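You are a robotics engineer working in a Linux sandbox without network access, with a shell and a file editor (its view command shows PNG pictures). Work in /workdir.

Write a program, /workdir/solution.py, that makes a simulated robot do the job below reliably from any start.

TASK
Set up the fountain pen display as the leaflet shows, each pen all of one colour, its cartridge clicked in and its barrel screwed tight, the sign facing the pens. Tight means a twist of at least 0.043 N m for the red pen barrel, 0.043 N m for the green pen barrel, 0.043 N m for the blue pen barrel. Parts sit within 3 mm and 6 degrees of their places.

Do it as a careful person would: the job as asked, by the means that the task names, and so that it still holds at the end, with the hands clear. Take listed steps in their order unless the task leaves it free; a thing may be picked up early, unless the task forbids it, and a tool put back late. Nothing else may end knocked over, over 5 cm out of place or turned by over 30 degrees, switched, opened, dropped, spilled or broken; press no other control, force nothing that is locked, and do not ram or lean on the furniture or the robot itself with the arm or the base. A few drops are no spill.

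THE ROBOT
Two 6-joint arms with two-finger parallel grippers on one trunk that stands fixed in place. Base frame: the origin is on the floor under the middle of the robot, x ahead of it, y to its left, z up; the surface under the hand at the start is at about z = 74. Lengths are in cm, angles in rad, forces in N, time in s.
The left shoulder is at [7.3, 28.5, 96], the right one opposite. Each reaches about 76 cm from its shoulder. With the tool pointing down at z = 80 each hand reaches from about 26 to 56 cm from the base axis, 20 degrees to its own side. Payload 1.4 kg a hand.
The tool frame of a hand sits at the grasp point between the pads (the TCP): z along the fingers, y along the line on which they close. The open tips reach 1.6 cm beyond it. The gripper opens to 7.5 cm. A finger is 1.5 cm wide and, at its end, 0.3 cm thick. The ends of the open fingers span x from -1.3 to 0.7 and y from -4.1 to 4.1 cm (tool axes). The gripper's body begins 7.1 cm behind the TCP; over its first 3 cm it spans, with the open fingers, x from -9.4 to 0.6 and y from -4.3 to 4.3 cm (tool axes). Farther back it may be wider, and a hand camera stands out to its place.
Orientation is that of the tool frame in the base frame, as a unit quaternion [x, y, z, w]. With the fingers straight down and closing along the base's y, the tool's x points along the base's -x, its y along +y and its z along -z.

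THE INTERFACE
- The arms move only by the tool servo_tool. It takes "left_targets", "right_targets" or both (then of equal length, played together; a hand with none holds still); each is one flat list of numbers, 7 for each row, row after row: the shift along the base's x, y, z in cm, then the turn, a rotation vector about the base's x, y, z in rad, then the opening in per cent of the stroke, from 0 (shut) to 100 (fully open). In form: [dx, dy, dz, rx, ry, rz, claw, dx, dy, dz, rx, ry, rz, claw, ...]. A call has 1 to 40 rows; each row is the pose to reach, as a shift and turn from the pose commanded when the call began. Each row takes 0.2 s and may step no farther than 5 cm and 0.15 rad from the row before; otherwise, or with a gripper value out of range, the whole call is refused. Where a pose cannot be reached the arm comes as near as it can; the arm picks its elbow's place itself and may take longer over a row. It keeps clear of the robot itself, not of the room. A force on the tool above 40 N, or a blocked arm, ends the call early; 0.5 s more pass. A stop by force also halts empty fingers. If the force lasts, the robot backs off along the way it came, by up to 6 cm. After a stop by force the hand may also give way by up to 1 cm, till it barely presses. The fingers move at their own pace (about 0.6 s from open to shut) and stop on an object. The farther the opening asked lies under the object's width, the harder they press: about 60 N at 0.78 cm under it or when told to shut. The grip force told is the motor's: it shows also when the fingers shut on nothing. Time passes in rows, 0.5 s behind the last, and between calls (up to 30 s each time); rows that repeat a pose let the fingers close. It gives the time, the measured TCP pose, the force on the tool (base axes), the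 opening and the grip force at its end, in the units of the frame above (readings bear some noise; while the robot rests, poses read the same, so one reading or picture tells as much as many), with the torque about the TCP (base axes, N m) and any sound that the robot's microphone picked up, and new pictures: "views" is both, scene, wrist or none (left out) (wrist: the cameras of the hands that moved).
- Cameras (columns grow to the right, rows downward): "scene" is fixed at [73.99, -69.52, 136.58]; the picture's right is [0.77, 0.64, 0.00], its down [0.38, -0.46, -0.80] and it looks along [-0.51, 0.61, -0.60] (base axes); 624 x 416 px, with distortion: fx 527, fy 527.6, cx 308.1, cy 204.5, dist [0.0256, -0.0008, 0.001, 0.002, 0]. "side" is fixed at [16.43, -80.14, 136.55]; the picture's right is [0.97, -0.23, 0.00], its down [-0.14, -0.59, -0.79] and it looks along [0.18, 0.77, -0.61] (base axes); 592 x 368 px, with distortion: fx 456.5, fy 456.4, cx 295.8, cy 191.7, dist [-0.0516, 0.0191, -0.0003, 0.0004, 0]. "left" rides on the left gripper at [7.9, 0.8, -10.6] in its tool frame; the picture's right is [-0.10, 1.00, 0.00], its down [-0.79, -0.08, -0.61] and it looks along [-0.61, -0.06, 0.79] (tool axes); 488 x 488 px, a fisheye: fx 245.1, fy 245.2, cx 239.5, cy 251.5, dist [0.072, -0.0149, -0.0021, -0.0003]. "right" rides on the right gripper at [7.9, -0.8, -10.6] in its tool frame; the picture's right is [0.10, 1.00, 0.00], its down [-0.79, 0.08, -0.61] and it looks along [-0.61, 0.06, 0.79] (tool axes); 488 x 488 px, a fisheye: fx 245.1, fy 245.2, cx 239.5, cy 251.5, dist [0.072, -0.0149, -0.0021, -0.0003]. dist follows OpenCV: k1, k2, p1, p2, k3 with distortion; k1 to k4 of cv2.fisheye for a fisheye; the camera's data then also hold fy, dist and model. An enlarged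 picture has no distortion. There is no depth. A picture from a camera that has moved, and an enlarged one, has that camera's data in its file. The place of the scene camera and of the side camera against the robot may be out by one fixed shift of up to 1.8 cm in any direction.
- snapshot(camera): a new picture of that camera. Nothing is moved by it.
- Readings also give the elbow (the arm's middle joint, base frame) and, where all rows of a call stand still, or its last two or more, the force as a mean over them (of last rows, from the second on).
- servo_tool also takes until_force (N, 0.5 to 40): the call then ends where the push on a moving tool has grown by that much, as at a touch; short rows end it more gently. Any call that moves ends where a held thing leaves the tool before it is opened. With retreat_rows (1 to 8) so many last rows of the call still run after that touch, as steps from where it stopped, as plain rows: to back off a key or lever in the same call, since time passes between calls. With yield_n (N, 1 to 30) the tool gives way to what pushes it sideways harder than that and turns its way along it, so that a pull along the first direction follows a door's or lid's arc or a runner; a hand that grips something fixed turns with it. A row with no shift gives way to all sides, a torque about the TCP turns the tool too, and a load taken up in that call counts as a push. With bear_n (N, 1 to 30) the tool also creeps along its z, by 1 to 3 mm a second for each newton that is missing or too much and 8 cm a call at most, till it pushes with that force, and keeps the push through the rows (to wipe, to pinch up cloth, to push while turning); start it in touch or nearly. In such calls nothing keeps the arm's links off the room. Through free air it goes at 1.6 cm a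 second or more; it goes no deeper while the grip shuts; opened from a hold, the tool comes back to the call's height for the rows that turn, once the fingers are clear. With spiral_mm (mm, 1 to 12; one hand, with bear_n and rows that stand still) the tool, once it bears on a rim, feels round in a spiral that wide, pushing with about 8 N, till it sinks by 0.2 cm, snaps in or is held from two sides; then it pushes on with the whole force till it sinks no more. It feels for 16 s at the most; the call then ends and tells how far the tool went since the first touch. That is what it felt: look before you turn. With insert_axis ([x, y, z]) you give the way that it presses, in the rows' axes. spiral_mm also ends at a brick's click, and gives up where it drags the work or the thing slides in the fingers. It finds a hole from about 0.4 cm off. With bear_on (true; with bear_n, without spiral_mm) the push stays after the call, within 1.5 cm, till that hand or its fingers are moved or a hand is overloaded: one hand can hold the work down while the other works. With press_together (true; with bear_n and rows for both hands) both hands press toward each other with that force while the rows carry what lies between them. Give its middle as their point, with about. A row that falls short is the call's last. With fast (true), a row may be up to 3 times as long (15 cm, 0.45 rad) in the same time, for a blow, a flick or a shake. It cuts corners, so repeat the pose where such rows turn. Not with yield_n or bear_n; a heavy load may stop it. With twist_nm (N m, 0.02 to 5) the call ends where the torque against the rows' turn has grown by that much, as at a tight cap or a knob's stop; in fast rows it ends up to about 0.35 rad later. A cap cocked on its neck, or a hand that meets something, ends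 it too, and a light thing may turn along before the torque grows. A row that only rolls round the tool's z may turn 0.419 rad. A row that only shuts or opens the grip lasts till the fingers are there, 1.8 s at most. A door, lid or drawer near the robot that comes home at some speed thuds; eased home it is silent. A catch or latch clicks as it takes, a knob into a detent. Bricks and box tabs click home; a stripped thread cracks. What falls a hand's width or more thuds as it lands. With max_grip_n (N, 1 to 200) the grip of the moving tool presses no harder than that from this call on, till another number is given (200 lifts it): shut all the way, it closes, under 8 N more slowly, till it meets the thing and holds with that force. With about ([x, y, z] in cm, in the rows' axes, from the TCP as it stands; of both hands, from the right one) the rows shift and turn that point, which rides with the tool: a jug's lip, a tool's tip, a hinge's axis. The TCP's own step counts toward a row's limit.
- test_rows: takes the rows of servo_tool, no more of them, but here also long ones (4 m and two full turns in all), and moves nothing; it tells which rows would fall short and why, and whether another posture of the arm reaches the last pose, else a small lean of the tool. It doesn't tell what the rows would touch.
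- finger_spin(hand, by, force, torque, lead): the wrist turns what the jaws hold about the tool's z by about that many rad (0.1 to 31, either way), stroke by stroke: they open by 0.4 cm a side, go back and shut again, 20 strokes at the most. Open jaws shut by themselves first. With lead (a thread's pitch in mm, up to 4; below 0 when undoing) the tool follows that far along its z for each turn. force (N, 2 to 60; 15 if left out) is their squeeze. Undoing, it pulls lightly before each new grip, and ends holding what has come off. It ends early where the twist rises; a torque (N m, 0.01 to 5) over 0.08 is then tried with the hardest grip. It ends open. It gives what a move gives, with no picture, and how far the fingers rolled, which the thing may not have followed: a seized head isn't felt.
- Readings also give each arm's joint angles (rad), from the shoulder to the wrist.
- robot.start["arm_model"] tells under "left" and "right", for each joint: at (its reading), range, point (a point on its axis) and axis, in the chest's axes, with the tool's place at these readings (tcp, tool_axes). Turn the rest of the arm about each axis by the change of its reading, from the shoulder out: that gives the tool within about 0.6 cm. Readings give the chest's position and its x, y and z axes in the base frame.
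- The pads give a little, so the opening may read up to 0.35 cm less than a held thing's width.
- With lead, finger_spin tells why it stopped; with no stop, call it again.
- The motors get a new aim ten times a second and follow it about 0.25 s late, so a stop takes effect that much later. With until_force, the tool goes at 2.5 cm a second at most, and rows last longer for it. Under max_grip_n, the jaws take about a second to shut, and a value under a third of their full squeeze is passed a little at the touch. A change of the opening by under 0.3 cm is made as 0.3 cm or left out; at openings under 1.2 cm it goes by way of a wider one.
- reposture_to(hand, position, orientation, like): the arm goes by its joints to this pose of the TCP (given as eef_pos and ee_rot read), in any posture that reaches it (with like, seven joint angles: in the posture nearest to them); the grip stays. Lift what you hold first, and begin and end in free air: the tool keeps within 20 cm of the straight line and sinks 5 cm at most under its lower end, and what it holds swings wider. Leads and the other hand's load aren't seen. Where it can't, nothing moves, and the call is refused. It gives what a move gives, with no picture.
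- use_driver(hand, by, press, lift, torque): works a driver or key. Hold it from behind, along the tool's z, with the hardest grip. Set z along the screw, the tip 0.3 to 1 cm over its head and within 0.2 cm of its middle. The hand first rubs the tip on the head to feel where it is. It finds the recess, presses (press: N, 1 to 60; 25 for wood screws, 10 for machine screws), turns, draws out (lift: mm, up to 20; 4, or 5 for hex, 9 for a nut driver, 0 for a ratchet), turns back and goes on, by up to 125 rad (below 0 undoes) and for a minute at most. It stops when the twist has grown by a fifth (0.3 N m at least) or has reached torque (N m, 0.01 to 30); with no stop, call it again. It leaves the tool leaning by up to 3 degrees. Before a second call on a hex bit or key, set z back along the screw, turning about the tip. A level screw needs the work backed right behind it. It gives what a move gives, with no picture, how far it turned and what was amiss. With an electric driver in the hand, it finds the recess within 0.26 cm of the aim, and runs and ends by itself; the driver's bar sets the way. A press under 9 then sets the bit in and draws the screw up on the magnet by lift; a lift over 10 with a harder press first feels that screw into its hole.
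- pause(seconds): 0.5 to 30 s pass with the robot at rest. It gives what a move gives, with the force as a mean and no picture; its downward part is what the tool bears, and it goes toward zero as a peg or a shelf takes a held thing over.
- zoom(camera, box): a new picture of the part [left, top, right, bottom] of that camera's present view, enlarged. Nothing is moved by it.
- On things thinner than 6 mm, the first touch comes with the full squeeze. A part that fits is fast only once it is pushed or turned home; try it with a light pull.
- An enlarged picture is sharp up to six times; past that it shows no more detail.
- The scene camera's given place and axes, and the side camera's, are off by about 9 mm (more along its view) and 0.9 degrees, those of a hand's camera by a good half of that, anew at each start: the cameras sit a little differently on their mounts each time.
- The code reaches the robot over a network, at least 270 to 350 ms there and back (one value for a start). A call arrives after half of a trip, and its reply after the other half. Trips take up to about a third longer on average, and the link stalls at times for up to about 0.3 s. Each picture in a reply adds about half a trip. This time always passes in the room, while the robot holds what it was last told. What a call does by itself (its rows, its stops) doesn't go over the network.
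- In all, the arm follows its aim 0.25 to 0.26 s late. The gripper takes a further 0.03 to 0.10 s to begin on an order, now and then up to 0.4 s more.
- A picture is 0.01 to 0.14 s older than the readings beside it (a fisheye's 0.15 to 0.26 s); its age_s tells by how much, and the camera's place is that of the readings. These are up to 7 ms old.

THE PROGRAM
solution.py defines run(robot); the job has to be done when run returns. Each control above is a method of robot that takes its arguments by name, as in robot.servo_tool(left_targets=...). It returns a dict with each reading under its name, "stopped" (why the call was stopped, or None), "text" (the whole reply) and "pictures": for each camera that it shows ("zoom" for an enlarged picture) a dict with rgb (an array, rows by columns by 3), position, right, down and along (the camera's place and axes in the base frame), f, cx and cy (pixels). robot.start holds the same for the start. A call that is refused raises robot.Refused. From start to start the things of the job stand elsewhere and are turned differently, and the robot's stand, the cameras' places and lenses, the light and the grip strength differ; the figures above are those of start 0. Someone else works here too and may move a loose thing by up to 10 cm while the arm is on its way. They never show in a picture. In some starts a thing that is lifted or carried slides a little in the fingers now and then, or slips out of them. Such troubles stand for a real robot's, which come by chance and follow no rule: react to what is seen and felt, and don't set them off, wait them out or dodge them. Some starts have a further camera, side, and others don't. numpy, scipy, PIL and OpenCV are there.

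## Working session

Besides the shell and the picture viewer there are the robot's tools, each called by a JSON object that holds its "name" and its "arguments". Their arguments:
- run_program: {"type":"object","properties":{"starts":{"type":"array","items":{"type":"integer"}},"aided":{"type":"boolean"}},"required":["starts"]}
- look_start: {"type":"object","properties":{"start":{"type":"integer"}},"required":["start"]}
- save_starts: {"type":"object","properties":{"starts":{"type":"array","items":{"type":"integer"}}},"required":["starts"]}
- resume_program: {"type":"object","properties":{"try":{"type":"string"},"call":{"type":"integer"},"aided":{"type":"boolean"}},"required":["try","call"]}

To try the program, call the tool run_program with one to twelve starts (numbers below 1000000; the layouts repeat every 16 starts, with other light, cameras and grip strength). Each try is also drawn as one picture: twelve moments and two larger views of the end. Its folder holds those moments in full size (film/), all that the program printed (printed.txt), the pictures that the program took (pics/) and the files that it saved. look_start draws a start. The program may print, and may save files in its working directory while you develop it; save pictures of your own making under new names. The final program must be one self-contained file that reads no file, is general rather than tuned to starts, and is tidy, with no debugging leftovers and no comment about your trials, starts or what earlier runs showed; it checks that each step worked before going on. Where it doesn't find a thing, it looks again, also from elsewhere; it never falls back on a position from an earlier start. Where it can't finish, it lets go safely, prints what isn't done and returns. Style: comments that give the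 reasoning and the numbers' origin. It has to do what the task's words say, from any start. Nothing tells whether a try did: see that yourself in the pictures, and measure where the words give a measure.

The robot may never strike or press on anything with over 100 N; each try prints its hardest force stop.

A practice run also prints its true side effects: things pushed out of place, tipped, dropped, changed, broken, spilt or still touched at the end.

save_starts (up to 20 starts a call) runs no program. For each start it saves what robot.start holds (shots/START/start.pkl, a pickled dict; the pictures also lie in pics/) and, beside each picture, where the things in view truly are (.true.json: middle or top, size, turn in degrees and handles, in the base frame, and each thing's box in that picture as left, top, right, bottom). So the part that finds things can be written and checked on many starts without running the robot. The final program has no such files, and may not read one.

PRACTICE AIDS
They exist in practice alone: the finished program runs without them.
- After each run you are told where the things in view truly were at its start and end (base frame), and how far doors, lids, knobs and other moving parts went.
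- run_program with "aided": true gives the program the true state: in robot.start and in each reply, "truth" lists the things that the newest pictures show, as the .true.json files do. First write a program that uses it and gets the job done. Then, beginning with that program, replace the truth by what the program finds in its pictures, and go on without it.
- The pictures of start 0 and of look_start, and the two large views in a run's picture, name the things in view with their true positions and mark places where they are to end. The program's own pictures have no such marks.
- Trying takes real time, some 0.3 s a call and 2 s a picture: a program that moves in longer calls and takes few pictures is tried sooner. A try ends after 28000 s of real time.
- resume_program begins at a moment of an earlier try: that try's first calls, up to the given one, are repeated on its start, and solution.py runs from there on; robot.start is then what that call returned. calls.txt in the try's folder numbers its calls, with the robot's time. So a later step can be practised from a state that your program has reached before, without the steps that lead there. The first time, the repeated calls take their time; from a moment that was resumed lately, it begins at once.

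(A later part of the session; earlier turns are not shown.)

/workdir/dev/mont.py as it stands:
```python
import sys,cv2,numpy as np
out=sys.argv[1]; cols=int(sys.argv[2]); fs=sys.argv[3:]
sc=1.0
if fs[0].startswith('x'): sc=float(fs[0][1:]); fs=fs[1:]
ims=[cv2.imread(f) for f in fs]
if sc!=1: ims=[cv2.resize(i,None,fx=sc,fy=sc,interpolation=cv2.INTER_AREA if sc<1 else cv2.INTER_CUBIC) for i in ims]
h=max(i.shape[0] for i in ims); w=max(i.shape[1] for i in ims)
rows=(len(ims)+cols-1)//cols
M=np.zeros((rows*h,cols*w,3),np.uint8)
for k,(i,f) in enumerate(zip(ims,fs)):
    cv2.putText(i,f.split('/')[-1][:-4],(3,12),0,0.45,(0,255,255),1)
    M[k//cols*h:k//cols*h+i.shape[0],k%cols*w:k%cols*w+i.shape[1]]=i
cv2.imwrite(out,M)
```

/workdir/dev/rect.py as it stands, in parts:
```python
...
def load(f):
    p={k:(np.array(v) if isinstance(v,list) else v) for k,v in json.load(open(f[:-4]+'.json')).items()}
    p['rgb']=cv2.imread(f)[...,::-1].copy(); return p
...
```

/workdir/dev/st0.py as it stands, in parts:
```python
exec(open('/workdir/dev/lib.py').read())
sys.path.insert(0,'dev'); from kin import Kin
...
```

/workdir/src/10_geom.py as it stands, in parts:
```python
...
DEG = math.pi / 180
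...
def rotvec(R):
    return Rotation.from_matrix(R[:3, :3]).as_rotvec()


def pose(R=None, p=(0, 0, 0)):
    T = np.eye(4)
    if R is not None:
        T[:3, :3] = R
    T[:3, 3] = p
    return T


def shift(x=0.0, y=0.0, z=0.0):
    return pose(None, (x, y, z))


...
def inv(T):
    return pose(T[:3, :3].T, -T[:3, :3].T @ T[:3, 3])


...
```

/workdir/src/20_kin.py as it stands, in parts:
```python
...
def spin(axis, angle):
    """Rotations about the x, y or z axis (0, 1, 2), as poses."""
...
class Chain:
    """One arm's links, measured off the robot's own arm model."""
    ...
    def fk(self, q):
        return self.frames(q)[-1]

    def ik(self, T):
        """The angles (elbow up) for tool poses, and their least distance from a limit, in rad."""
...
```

View /workdir/dev/a.png

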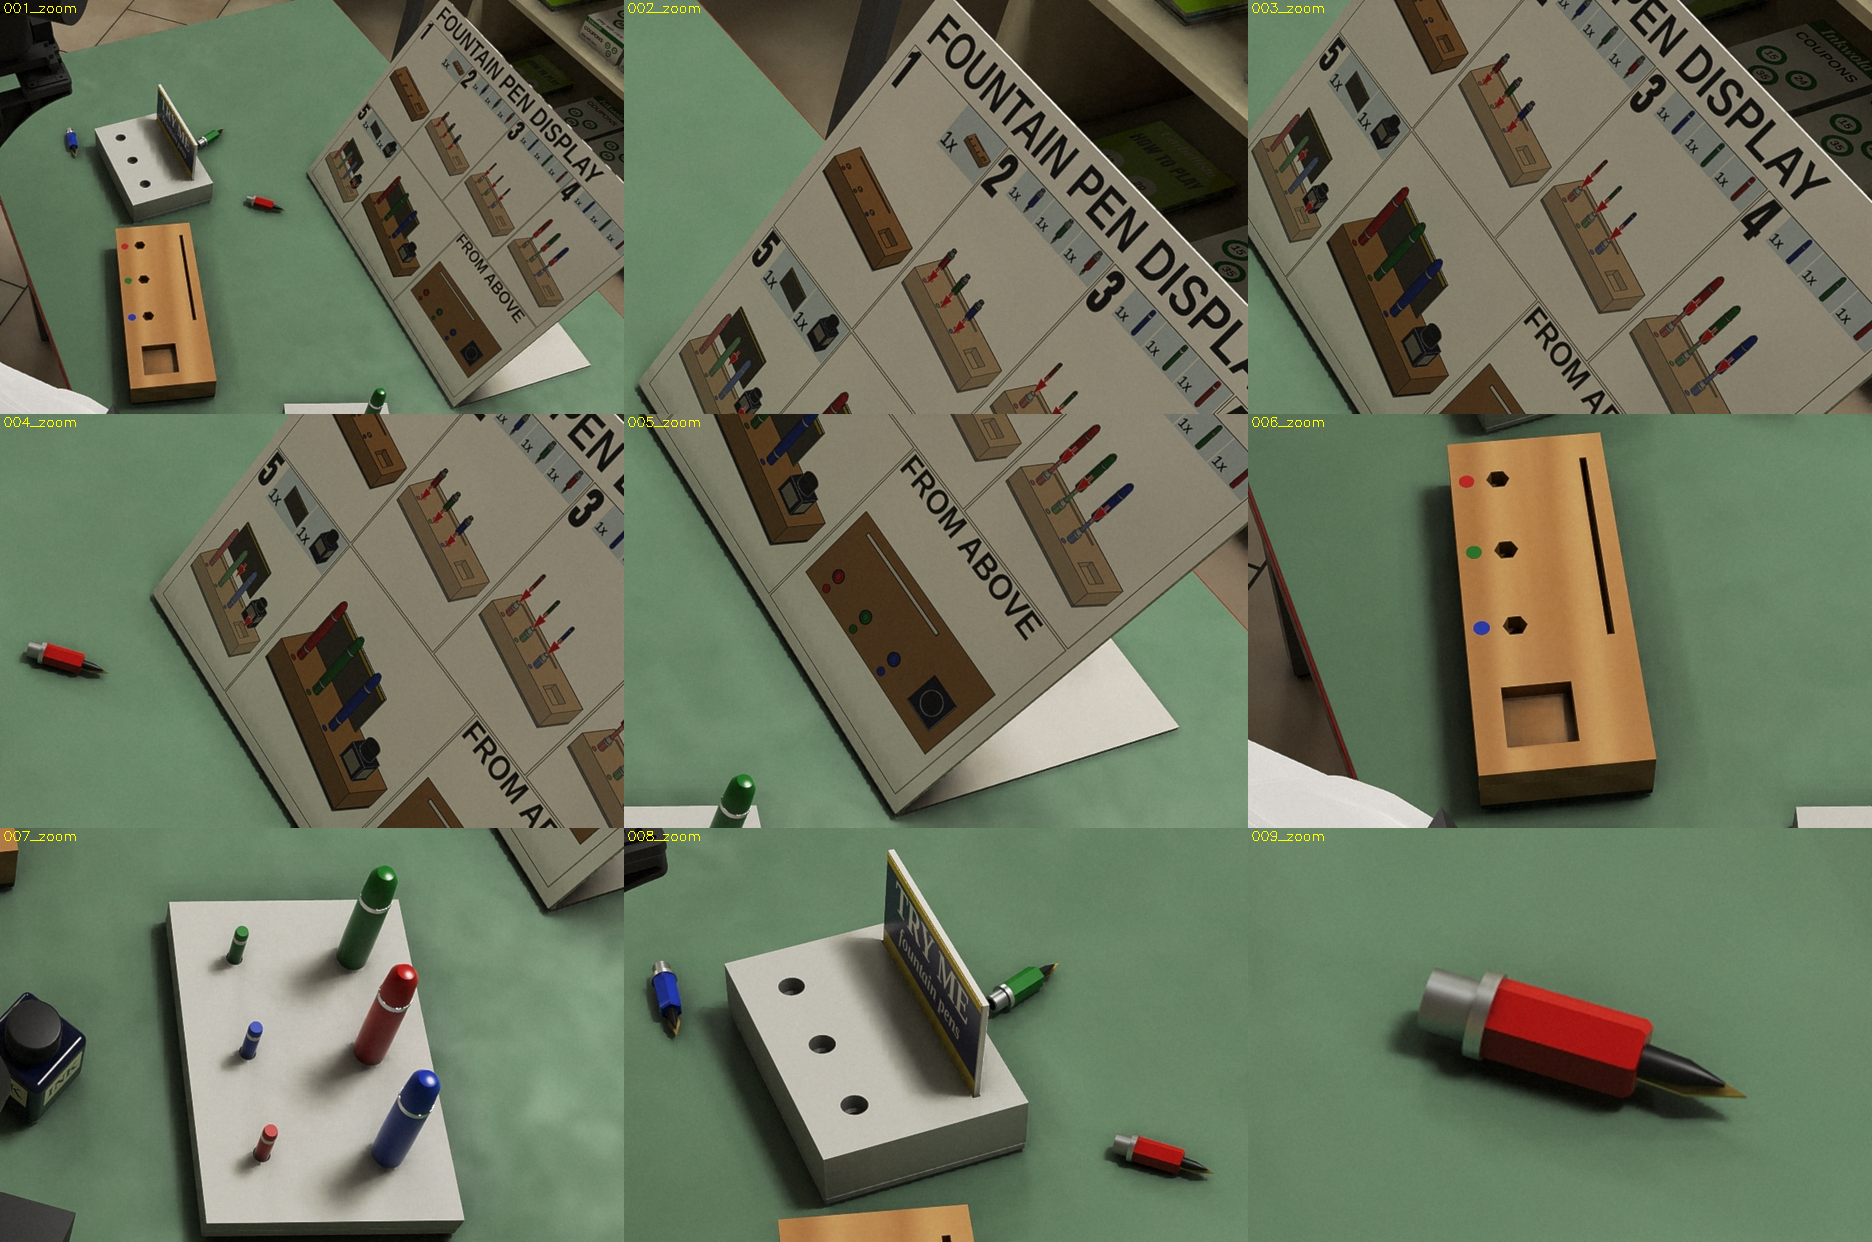

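```bash
cd /workdir && cat > dev/xarm.py <<'E'

import pickle
np.set_printoptions(precision=2,suppress=True,linewidth=170)
DOWN=pose(np.diag([-1.,1,-1]))
def hand(p,az=0,tilt=0,roll=0):
    return shift(*p)@spin(2,az*DEG)@spin(1,-tilt*DEG)@DOWN@spin(2,roll*DEG)
class X:
    def __init__(s,robot,side):
        s.r=robot;s.side=side;s.c=Chain(robot.start,side);s.take(robot.start);s.aim=s.q.copy();s.open=100.
    def take(s,r):
        s.last=r; s.T=pose(Rotation.from_quat(r[s.side+'_ee_rot']).as_matrix(),r[s.side+'_eef_pos']); s.q=s.c.ik(s.T)[0]
        s.qj=(np.array(r[s.side+'_joint angles'])[s.c.JOINTS]-s.c.zero)*s.c.sign; s.gap=r[s.side+'_finger_gap']
    def rows(s,Q):
        T0=s.c.fk(s.aim); out=[]
        for q in Q:
            T=s.c.fk(q); out+=list(T[:3,3]-T0[:3,3])+list(rotvec(T[:3,:3]@T0[:3,:3].T))+[s.open]
        return [float(x) for x in out]
    def play(s,Q,**k):
        r=s.r.servo_tool(**{s.side+'_targets':s.rows(Q)},**k); s.aim=np.array(Q[-1]); s.take(r); return r
    def line(s,q,step=0.07):
        n=int(np.ceil(np.abs(q-s.aim).max()/step))+1
        return [s.aim+(q-s.aim)*k/n for k in range(1,n+1)]
    def go(s,q,**k):
        Q=s.line(q)
        for i in range(0,len(Q),40): r=s.play(Q[i:i+40],**k)
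        return r
E
cat > dev/e6.py <<'E'
def run(robot):
    L,R=X(robot,'left'),X(robot,'right')
    L.go(L.c.ik(hand((25,35,98),0))[0])
    # repeatability
    T=hand((44,-12,90),20,10); q=R.c.ik(T)[0]
    F=np.array([4,8,5,5,6,5])*1e-3
    log=[]
    for n in (3,6):
      for amp in (25e-3,45e-3):
        s=np.array([1,1,-1,1,1,1]); corr=np.zeros(6)
        for k in range(5):
            a=q-s*amp; R.go(a-s*F)
            R.play([a+(q-a)*j/n+s*F+corr for j in range(1,n+1)])
            e=R.q-q; print(n,amp,k,'e',np.round(e*1e3,1),'p',np.round(10*(R.T[:3,3]-T[:3,3]),1))
            corr-=e*(1 if k==0 else 0.6)
    # straight descents from rest
    for n in (1,3,8):
      for k in range(2):
        top=R.c.ik(shift(z=3)@T)[0]; s=np.sign(q-top); s[[0,4,5]]=1
        a=np.where(np.abs(q-top)>1e-3,top,q-0.03); R.go(a-s*F)
        R.play([a+(q-a)*j/5+s*F+corr*0 for j in range(1,6)]); T1=R.T.copy(); off=R.aim-R.q
        out=[]
        for d in (0.5,1.0,1.5):
            a=R.aim.copy(); b=R.c.ik(shift(z=-d)@T1)[0]+off
            R.play([a+(b-a)*j/n for j in range(1,n+1)]); out+=list(10*(R.T[:3,3]-T1[:3,3]))
        print('desc',n,np.round(out,1))
    # guard
    R.go(R.c.ik(hand((30,-25,98),0))[0])
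    rng=np.random.default_rng(0); res=[]
    for trial in range(3):
        G=[hand((33,0,90),-90,30),hand((33,0,90),-60,45),hand((33,0,92),-60,10,40)][trial]
        qg,m=L.c.ik(G); print('giver room',m); L.go(qg)
        cnt=0
        while cnt<25:
            Tt=hand(G[:3,3]+rng.normal(size=3)*1.5,rng.uniform(20,130),rng.uniform(10,80),rng.uniform(-110,110))
            qt,m=R.c.ik(Tt)
            if m<0.02 or Tt[:3,2]@G[:3,2]>0.75: continue
            cnt+=1
            back=R.c.ik(Tt@shift(z=-10))
            r=robot.test_rows(right_targets=R.rows([qt]))
            res.append((L.q,qt,r['text']))
    pickle.dump(res,open('guard.pkl','wb'))
E
cat src/10_geom.py src/20_kin.py dev/xarm.py dev/e6.py > solution.py
```

```text
(no output)
```

{"name": "run_program", "arguments": {"starts": [0]}}

```text
start 0: the program ran to its end; ended at 153 s after 150 calls; force stops 0; side effects: none; picture: runs/008_start0/film.png
truly, at the start (base frame, cm): wooden pen stand middle [44.3, -6.9, 76.0], turned 69.0 degrees; red nib unit middle [27.9, 26.2, 74.7], turned 131.0 degrees; green nib unit middle [21.9, -2.6, 74.7], turned -111.0 degrees; blue nib unit middle [50.8, 26.6, 74.7], turned -18.0 degrees; header sign middle [43.5, 25.0, 80.6], turned -101.0 degrees; square ink bottle middle [30.3, -7.1, 76.8], turned -156.0 degrees; red ink cartridge middle [29.9, -40.4, 76.9], turned -88.0 degrees; red pen barrel middle [35.7, -35.0, 80.2], turned -88.0 degrees; green ink cartridge middle [29.6, -30.0, 76.9], turned -88.0 degrees; green pen barrel middle [35.6, -29.8, 80.2], turned -88.0 degrees; blue ink cartridge middle [29.7, -35.2, 76.9], turned -88.0 degrees; blue pen barrel middle [35.9, -40.2, 80.2], turned -88.0 degrees; barrel holder middle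 [32.7, -35.1, 75.8], turned -88.0 degrees; nib holder middle [39.9, 25.7, 75.9], turned -101.0 degrees; fountain pen leaflet middle [68.9, -10.6, 87.3], turned -87.0 degrees
truly, at the end (base frame, cm): wooden pen stand middle [44.3, -6.9, 76.0], turned 69.0 degrees; red nib unit middle [27.9, 26.2, 74.7], turned 131.0 degrees; green nib unit middle [21.9, -2.6, 74.7], turned -111.0 degrees; blue nib unit middle [50.8, 26.6, 74.7], turned -18.0 degrees; header sign middle [43.5, 25.0, 80.6], turned -101.0 degrees; square ink bottle middle [30.3, -7.1, 76.8], turned -156.0 degrees; red ink cartridge middle [29.9, -40.4, 76.9], turned -88.0 degrees; red pen barrel middle [35.7, -35.0, 80.2], turned -88.0 degrees; green ink cartridge middle [29.6, -30.0, 76.9], turned -88.0 degrees; green pen barrel middle [35.6, -29.8, 80.2], turned -88.0 degrees; blue ink cartridge middle [29.7, -35.2, 76.9], turned -88.0 degrees; blue pen barrel middle [35.9, -40.2, 80.2], turned -88.0 degrees; barrel holder middle [32.7, -35.1, 75.8], turned -88.0 degrees; nib holder middle [39.9, 25.7, 75.9], turned -101.0 degrees; fountain pen leaflet middle [68.9, -10.6, 87.3], turned -87.0 degrees
3 0.025 0 e [ 0.6 -2.4  3.9  0.2 -0.2 -1.4] p [-1.  -0.2  0. ]
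3 0.025 1 e [-2.3 -6.7  7.9 -7.  -4.6  0. ] p [ 0.  -0.2  0.7]
3 0.025 2 e [ 1.6 -2.1  2.1 -4.1  1.8  3.3] p [0.3 0.7 0.3]
3 0.025 3 e [-1.3  1.6 -2.9  1.1 -0.2 -5.3] p [ 0.7 -0.5  0.1]
3 0.025 4 e [ 0.  -2.1  1.3  0.5  0.3 -0.1] p [-0.3 -0.2  0.5]
3 0.045 0 e [-0.6 -3.2  5.2 -2.7 -1.9 -2.5] p [-0.5 -0.3  0. ]
3 0.045 1 e [ 0.3  3.1 -3.7  2.3 -0.3 -1.7] p [ 0.2  0.2 -0.3]
3 0.045 2 e [ 0.1 -0.8  0.1  1.3 -3.8  2.4] p [-0.6  0.6  0.3]
3 0.045 3 e [ 0.9 -3.1  7.  -5.5  2.8 -1.4] p [-0.3 -0.3 -0.5]
3 0.045 4 e [-1.4 -4.6  7.  -5.1 -1.1  0.6] p [-0.2 -0.5  0.1]
6 0.025 0 e [-1.3 -9.1 12.5 -6.2 -1.5 -3.2] p [-1.1 -1.   0.5]
6 0.025 1 e [  2.7   7.6 -12.6   9.2   1.7   2.5] p [0.3 1.2 0.1]
6 0.025 2 e [-1.2 -1.7  2.  -3.  -1.3 -1.2] p [ 0.4 -0.2  0.2]
6 0.025 3 e [-0.6  2.8 -0.5 -0.7 -0.1  1.4] p [ 0.2 -0.1 -1. ]
6 0.025 4 e [ 0.5 -0.1 -1.1 -0.5  2.7 -1.7] p [ 0.5 -0.1  0.3]
6 0.045 0 e [ 0.6 -3.3  3.7 -0.7  0.8  4.4] p [-0.7  0.   0.4]
6 0.045 1 e [ 0.5  3.8 -5.7  4.1  1.3 -5.6] p [ 0.4 -0.1 -0.1]
6 0.045 2 e [ -1.7  -6.6  13.3 -11.9  -2.9  -3.5] p [-0.2 -0.5 -0.7]
6 0.045 3 e [ 1.5 -1.9  1.8 -2.1  1.1  1.3] p [-0.1  0.5  0.3]
6 0.045 4 e [-2.2 -1.9  1.1 -0.5 -4.1 -3.8] p [ 0.1 -0.4  0.5]
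desc 1 [  0.4   0.2  -3.3   0.5   0.4  -8.4   0.6   0.3 -13.4]
desc 1 [ -1.1  -0.2  -6.   -0.9  -0.2  -9.9  -0.8  -0.3 -15.4]
desc 3 [ -1.   -0.2  -8.3  -0.7   0.3 -12.2  -0.8   0.3 -17. ]
desc 3 [ -0.1   0.4  -4.5   0.5   0.7  -8.4   0.    0.9 -13.3]
desc 8 [ -1.1  -0.3  -6.8  -0.9  -0.2  -9.5  -1.8  -0.3 -15.6]
desc 8 [ -0.2   0.   -4.6  -0.2   0.1  -9.6  -0.8   0.2 -14.3]
giver room 0.65699402343966
giver room 0.8452965826631962
giver room 0.4941276906822972
```

```bash
cd /workdir && cat > /tmp/t.py <<'E'
exec(open('/workdir/dev/lib.py').read())
st=pickle.load(open(f'/workdir/shots/0/start.pkl','rb'))
L,R=Chain(st,'left'),Chain(st,'right')
res=pickle.load(open('runs/008_start0/guard.pkl','rb'))
print(res[0][2]); print(res[30][2])
for ql,qr,t in res[::2]:
    A,B=L.fk(ql),R.fk(qr); D=inv(A)@B
    print('%.0f'%np.degrees(np.arccos(D[2,2])),'x',D[:3,0].round(1),'z',D[:3,2].round(1),t.replace('\n',' ')[:130])
E
python3 /tmp/t.py
```

```text
every row is in reach
every row is in reach
80 x [ 0.8 -0.3 -0.5] z [0.5 0.9 0.2] every row is in reach
75 x [ 0.5 -0.7  0.5] z [0.7 0.7 0.3] right hand would fall short: row 1 (row 1: the arm would meet the other arm; short by 1.5 cm and 0.052 rad; no clear posture reach
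76 x [-0.1  0.7  0.7] z [ 1.  -0.1  0.2] every row is in reach
53 x [-0.6 -0.   0.8] z [ 0.8 -0.2  0.6] right hand would fall short: row 1 (row 1: the arm would meet the other arm; short by 7.6 cm and 0.454 rad; no clear posture reach
60 x [-0.3 -0.7  0.6] z [0.9 0.1 0.5] right hand would fall short: row 1 (row 1: the arm would meet the other arm; short by 4.0 cm and 0.157 rad; no clear posture reach
68 x [-0.4 -0.6  0.7] z [ 0.9 -0.2  0.4] right hand would fall short: row 1 (row 1: the arm would meet the other arm; short by 4.9 cm and 0.192 rad; no clear posture reach
47 x [-0.4 -0.9  0.1] z [ 0.7 -0.2  0.7] right hand would fall short: row 1 (row 1: the arm would meet the other arm; short by 8.0 cm and 0.14 rad; no clear posture reache
76 x [ 0.3 -0.4  0.8] z [0.5 0.8 0.2] right hand would fall short: row 1 (row 1: the arm would meet the robot's body; short by 0.6 cm and 0.017 rad; no clear posture re
94 x [-0.4  0.5  0.8] z [ 0.7  0.7 -0.1] every row is in reach
62 x [-0.4  0.3  0.9] z [ 0.8 -0.3  0.5] right hand would fall short: row 1 (row 1: the arm would meet the other arm; short by 7.5 cm and 0.541 rad; no clear posture reach
52 x [-0.8  0.4  0.4] z [0.6 0.6 0.6] right hand would fall short: row 1 (row 1: the arm would meet the other arm; short by 14.7 cm and 1.117 rad; another posture of th
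106 x [ 0.4 -0.9  0.3] z [ 0.9  0.3 -0.3] every row is in reach
93 x [-0.1 -0.4  0.9] z [ 0.9 -0.4 -0.1] every row is in reach
57 x [ 0.5 -0.5 -0.6] z [0.8 0.2 0.5] every row is in reach
68 x [-0.7 -0.   0.7] z [0.3 0.9 0.4] every row is in reach
99 x [ 0.2 -0.   1. ] z [ 1.   0.1 -0.2] every row is in reach
81 x [ 0.6 -0.4  0.7] z [0.4 0.9 0.1] every row is in reach
73 x [ 0.3 -0.3  0.9] z [0.2 0.9 0.3] every row is in reach
77 x [ 0.  -1.   0.3] z [1.  0.1 0.2] every row is in reach
72 x [ 0.9 -0.3 -0.4] z [0.4 0.9 0.3] every row is in reach
82 x [ 1.  -0.2  0.1] z [0.2 1.  0.1] every row is in reach
61 x [ 0.1 -1.   0.2] z [0.9 0.2 0.5] every row is in reach
73 x [ 0.1 -0.4  0.9] z [0.5 0.8 0.3] every row is in reach
71 x [-0.8  0.4  0.4] z [0.6 0.7 0.3] every row is in reach
65 x [-0.4 -0.3  0.9] z [ 0.9 -0.   0.4] right hand would fall short: row 1 (row 1: the arm would meet the other arm; short by 4.4 cm and 0.297 rad; no clear posture reach
43 x [-0.7 -0.3  0.7] z [0.5 0.4 0.7] right hand would fall short: row 1 (row 1: the arm would meet the other arm; short by 18.2 cm and 0.768 rad; no clear posture reac
75 x [-0.1 -0.8  0.6] z [1.  0.1 0.3] right hand would fall short: row 1 (row 1: the arm would meet the other arm; short by 4.6 cm and 0.209 rad; no clear posture reach
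65 x [0.  0.6 0.8] z [ 0.7 -0.6  0.4] right hand would fall short: row 1 (row 1: the arm would meet the other arm; short by 11.4 cm and 1.1 rad; no clear posture reache
48 x [-0.7 -0.4  0.6] z [ 0.7 -0.2  0.7] right hand would fall short: row 1 (row 1: the arm would meet the other arm; short by 11.0 cm and 0.541 rad; no clear posture reac
80 x [ 0.4 -0.7  0.7] z [0.8 0.6 0.2] right hand would fall short: row 1 (row 1: the arm would meet the other arm; short by 12.0 cm and 0.663 rad; no clear posture reac
49 x [-0.8  0.3  0.4] z [0.6 0.5 0.7] right hand would fall short: row 1 (row 1: the arm would meet the other arm; short by 20.2 cm and 1.344 rad; another posture of th
53 x [-0.3 -0.7  0.6] z [0.8 0.3 0.6] right hand would fall short: row 1 (row 1: the arm would meet the other arm; short by 13.0 cm and 0.454 rad; no clear posture reac
63 x [-0.3  0.3  0.9] z [ 0.6 -0.6  0.5] right hand would fall short: row 1 (row 1: the arm would meet the other arm; short by 9.7 cm and 0.925 rad; no clear posture reach
65 x [-0.3 -0.3  0.9] z [0.9 0.3 0.4] right hand would fall short: row 1 (row 1: the arm would meet the other arm; short by 14.9 cm and 0.838 rad; no clear posture reac
51 x [-0.3 -0.7  0.6] z [0.7 0.2 0.6] right hand would fall short: row 1 (row 1: the arm would meet the other arm; short by 13.5 cm and 0.524 rad; no clear posture reac
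59 x [-0.7  0.4  0.7] z [0.8 0.4 0.5] right hand would fall short: row 1 (row 1: the arm would meet the other arm; short by 18.8 cm and 1.326 rad; another posture of th
48 x [-0.8  0.4  0.4] z [0.6 0.5 0.7] right hand would fall short: row 1 (row 1: the arm would meet the other arm; short by 18.8 cm and 1.396 rad; no clear posture reac
80 x [-0.2 -0.   1. ] z [1.  0.1 0.2] every row is in reach
```

```bash
cd /workdir
python3 dev/mont.py dev/a.png 4 runs/003_start0/pics/00[6-9]_zoom.png runs/003_start0/pics/07[125]_zoom.png runs/004_start11/pics/0{05,23,30,39,54}_zoom.png
```

```text
(no output)
```

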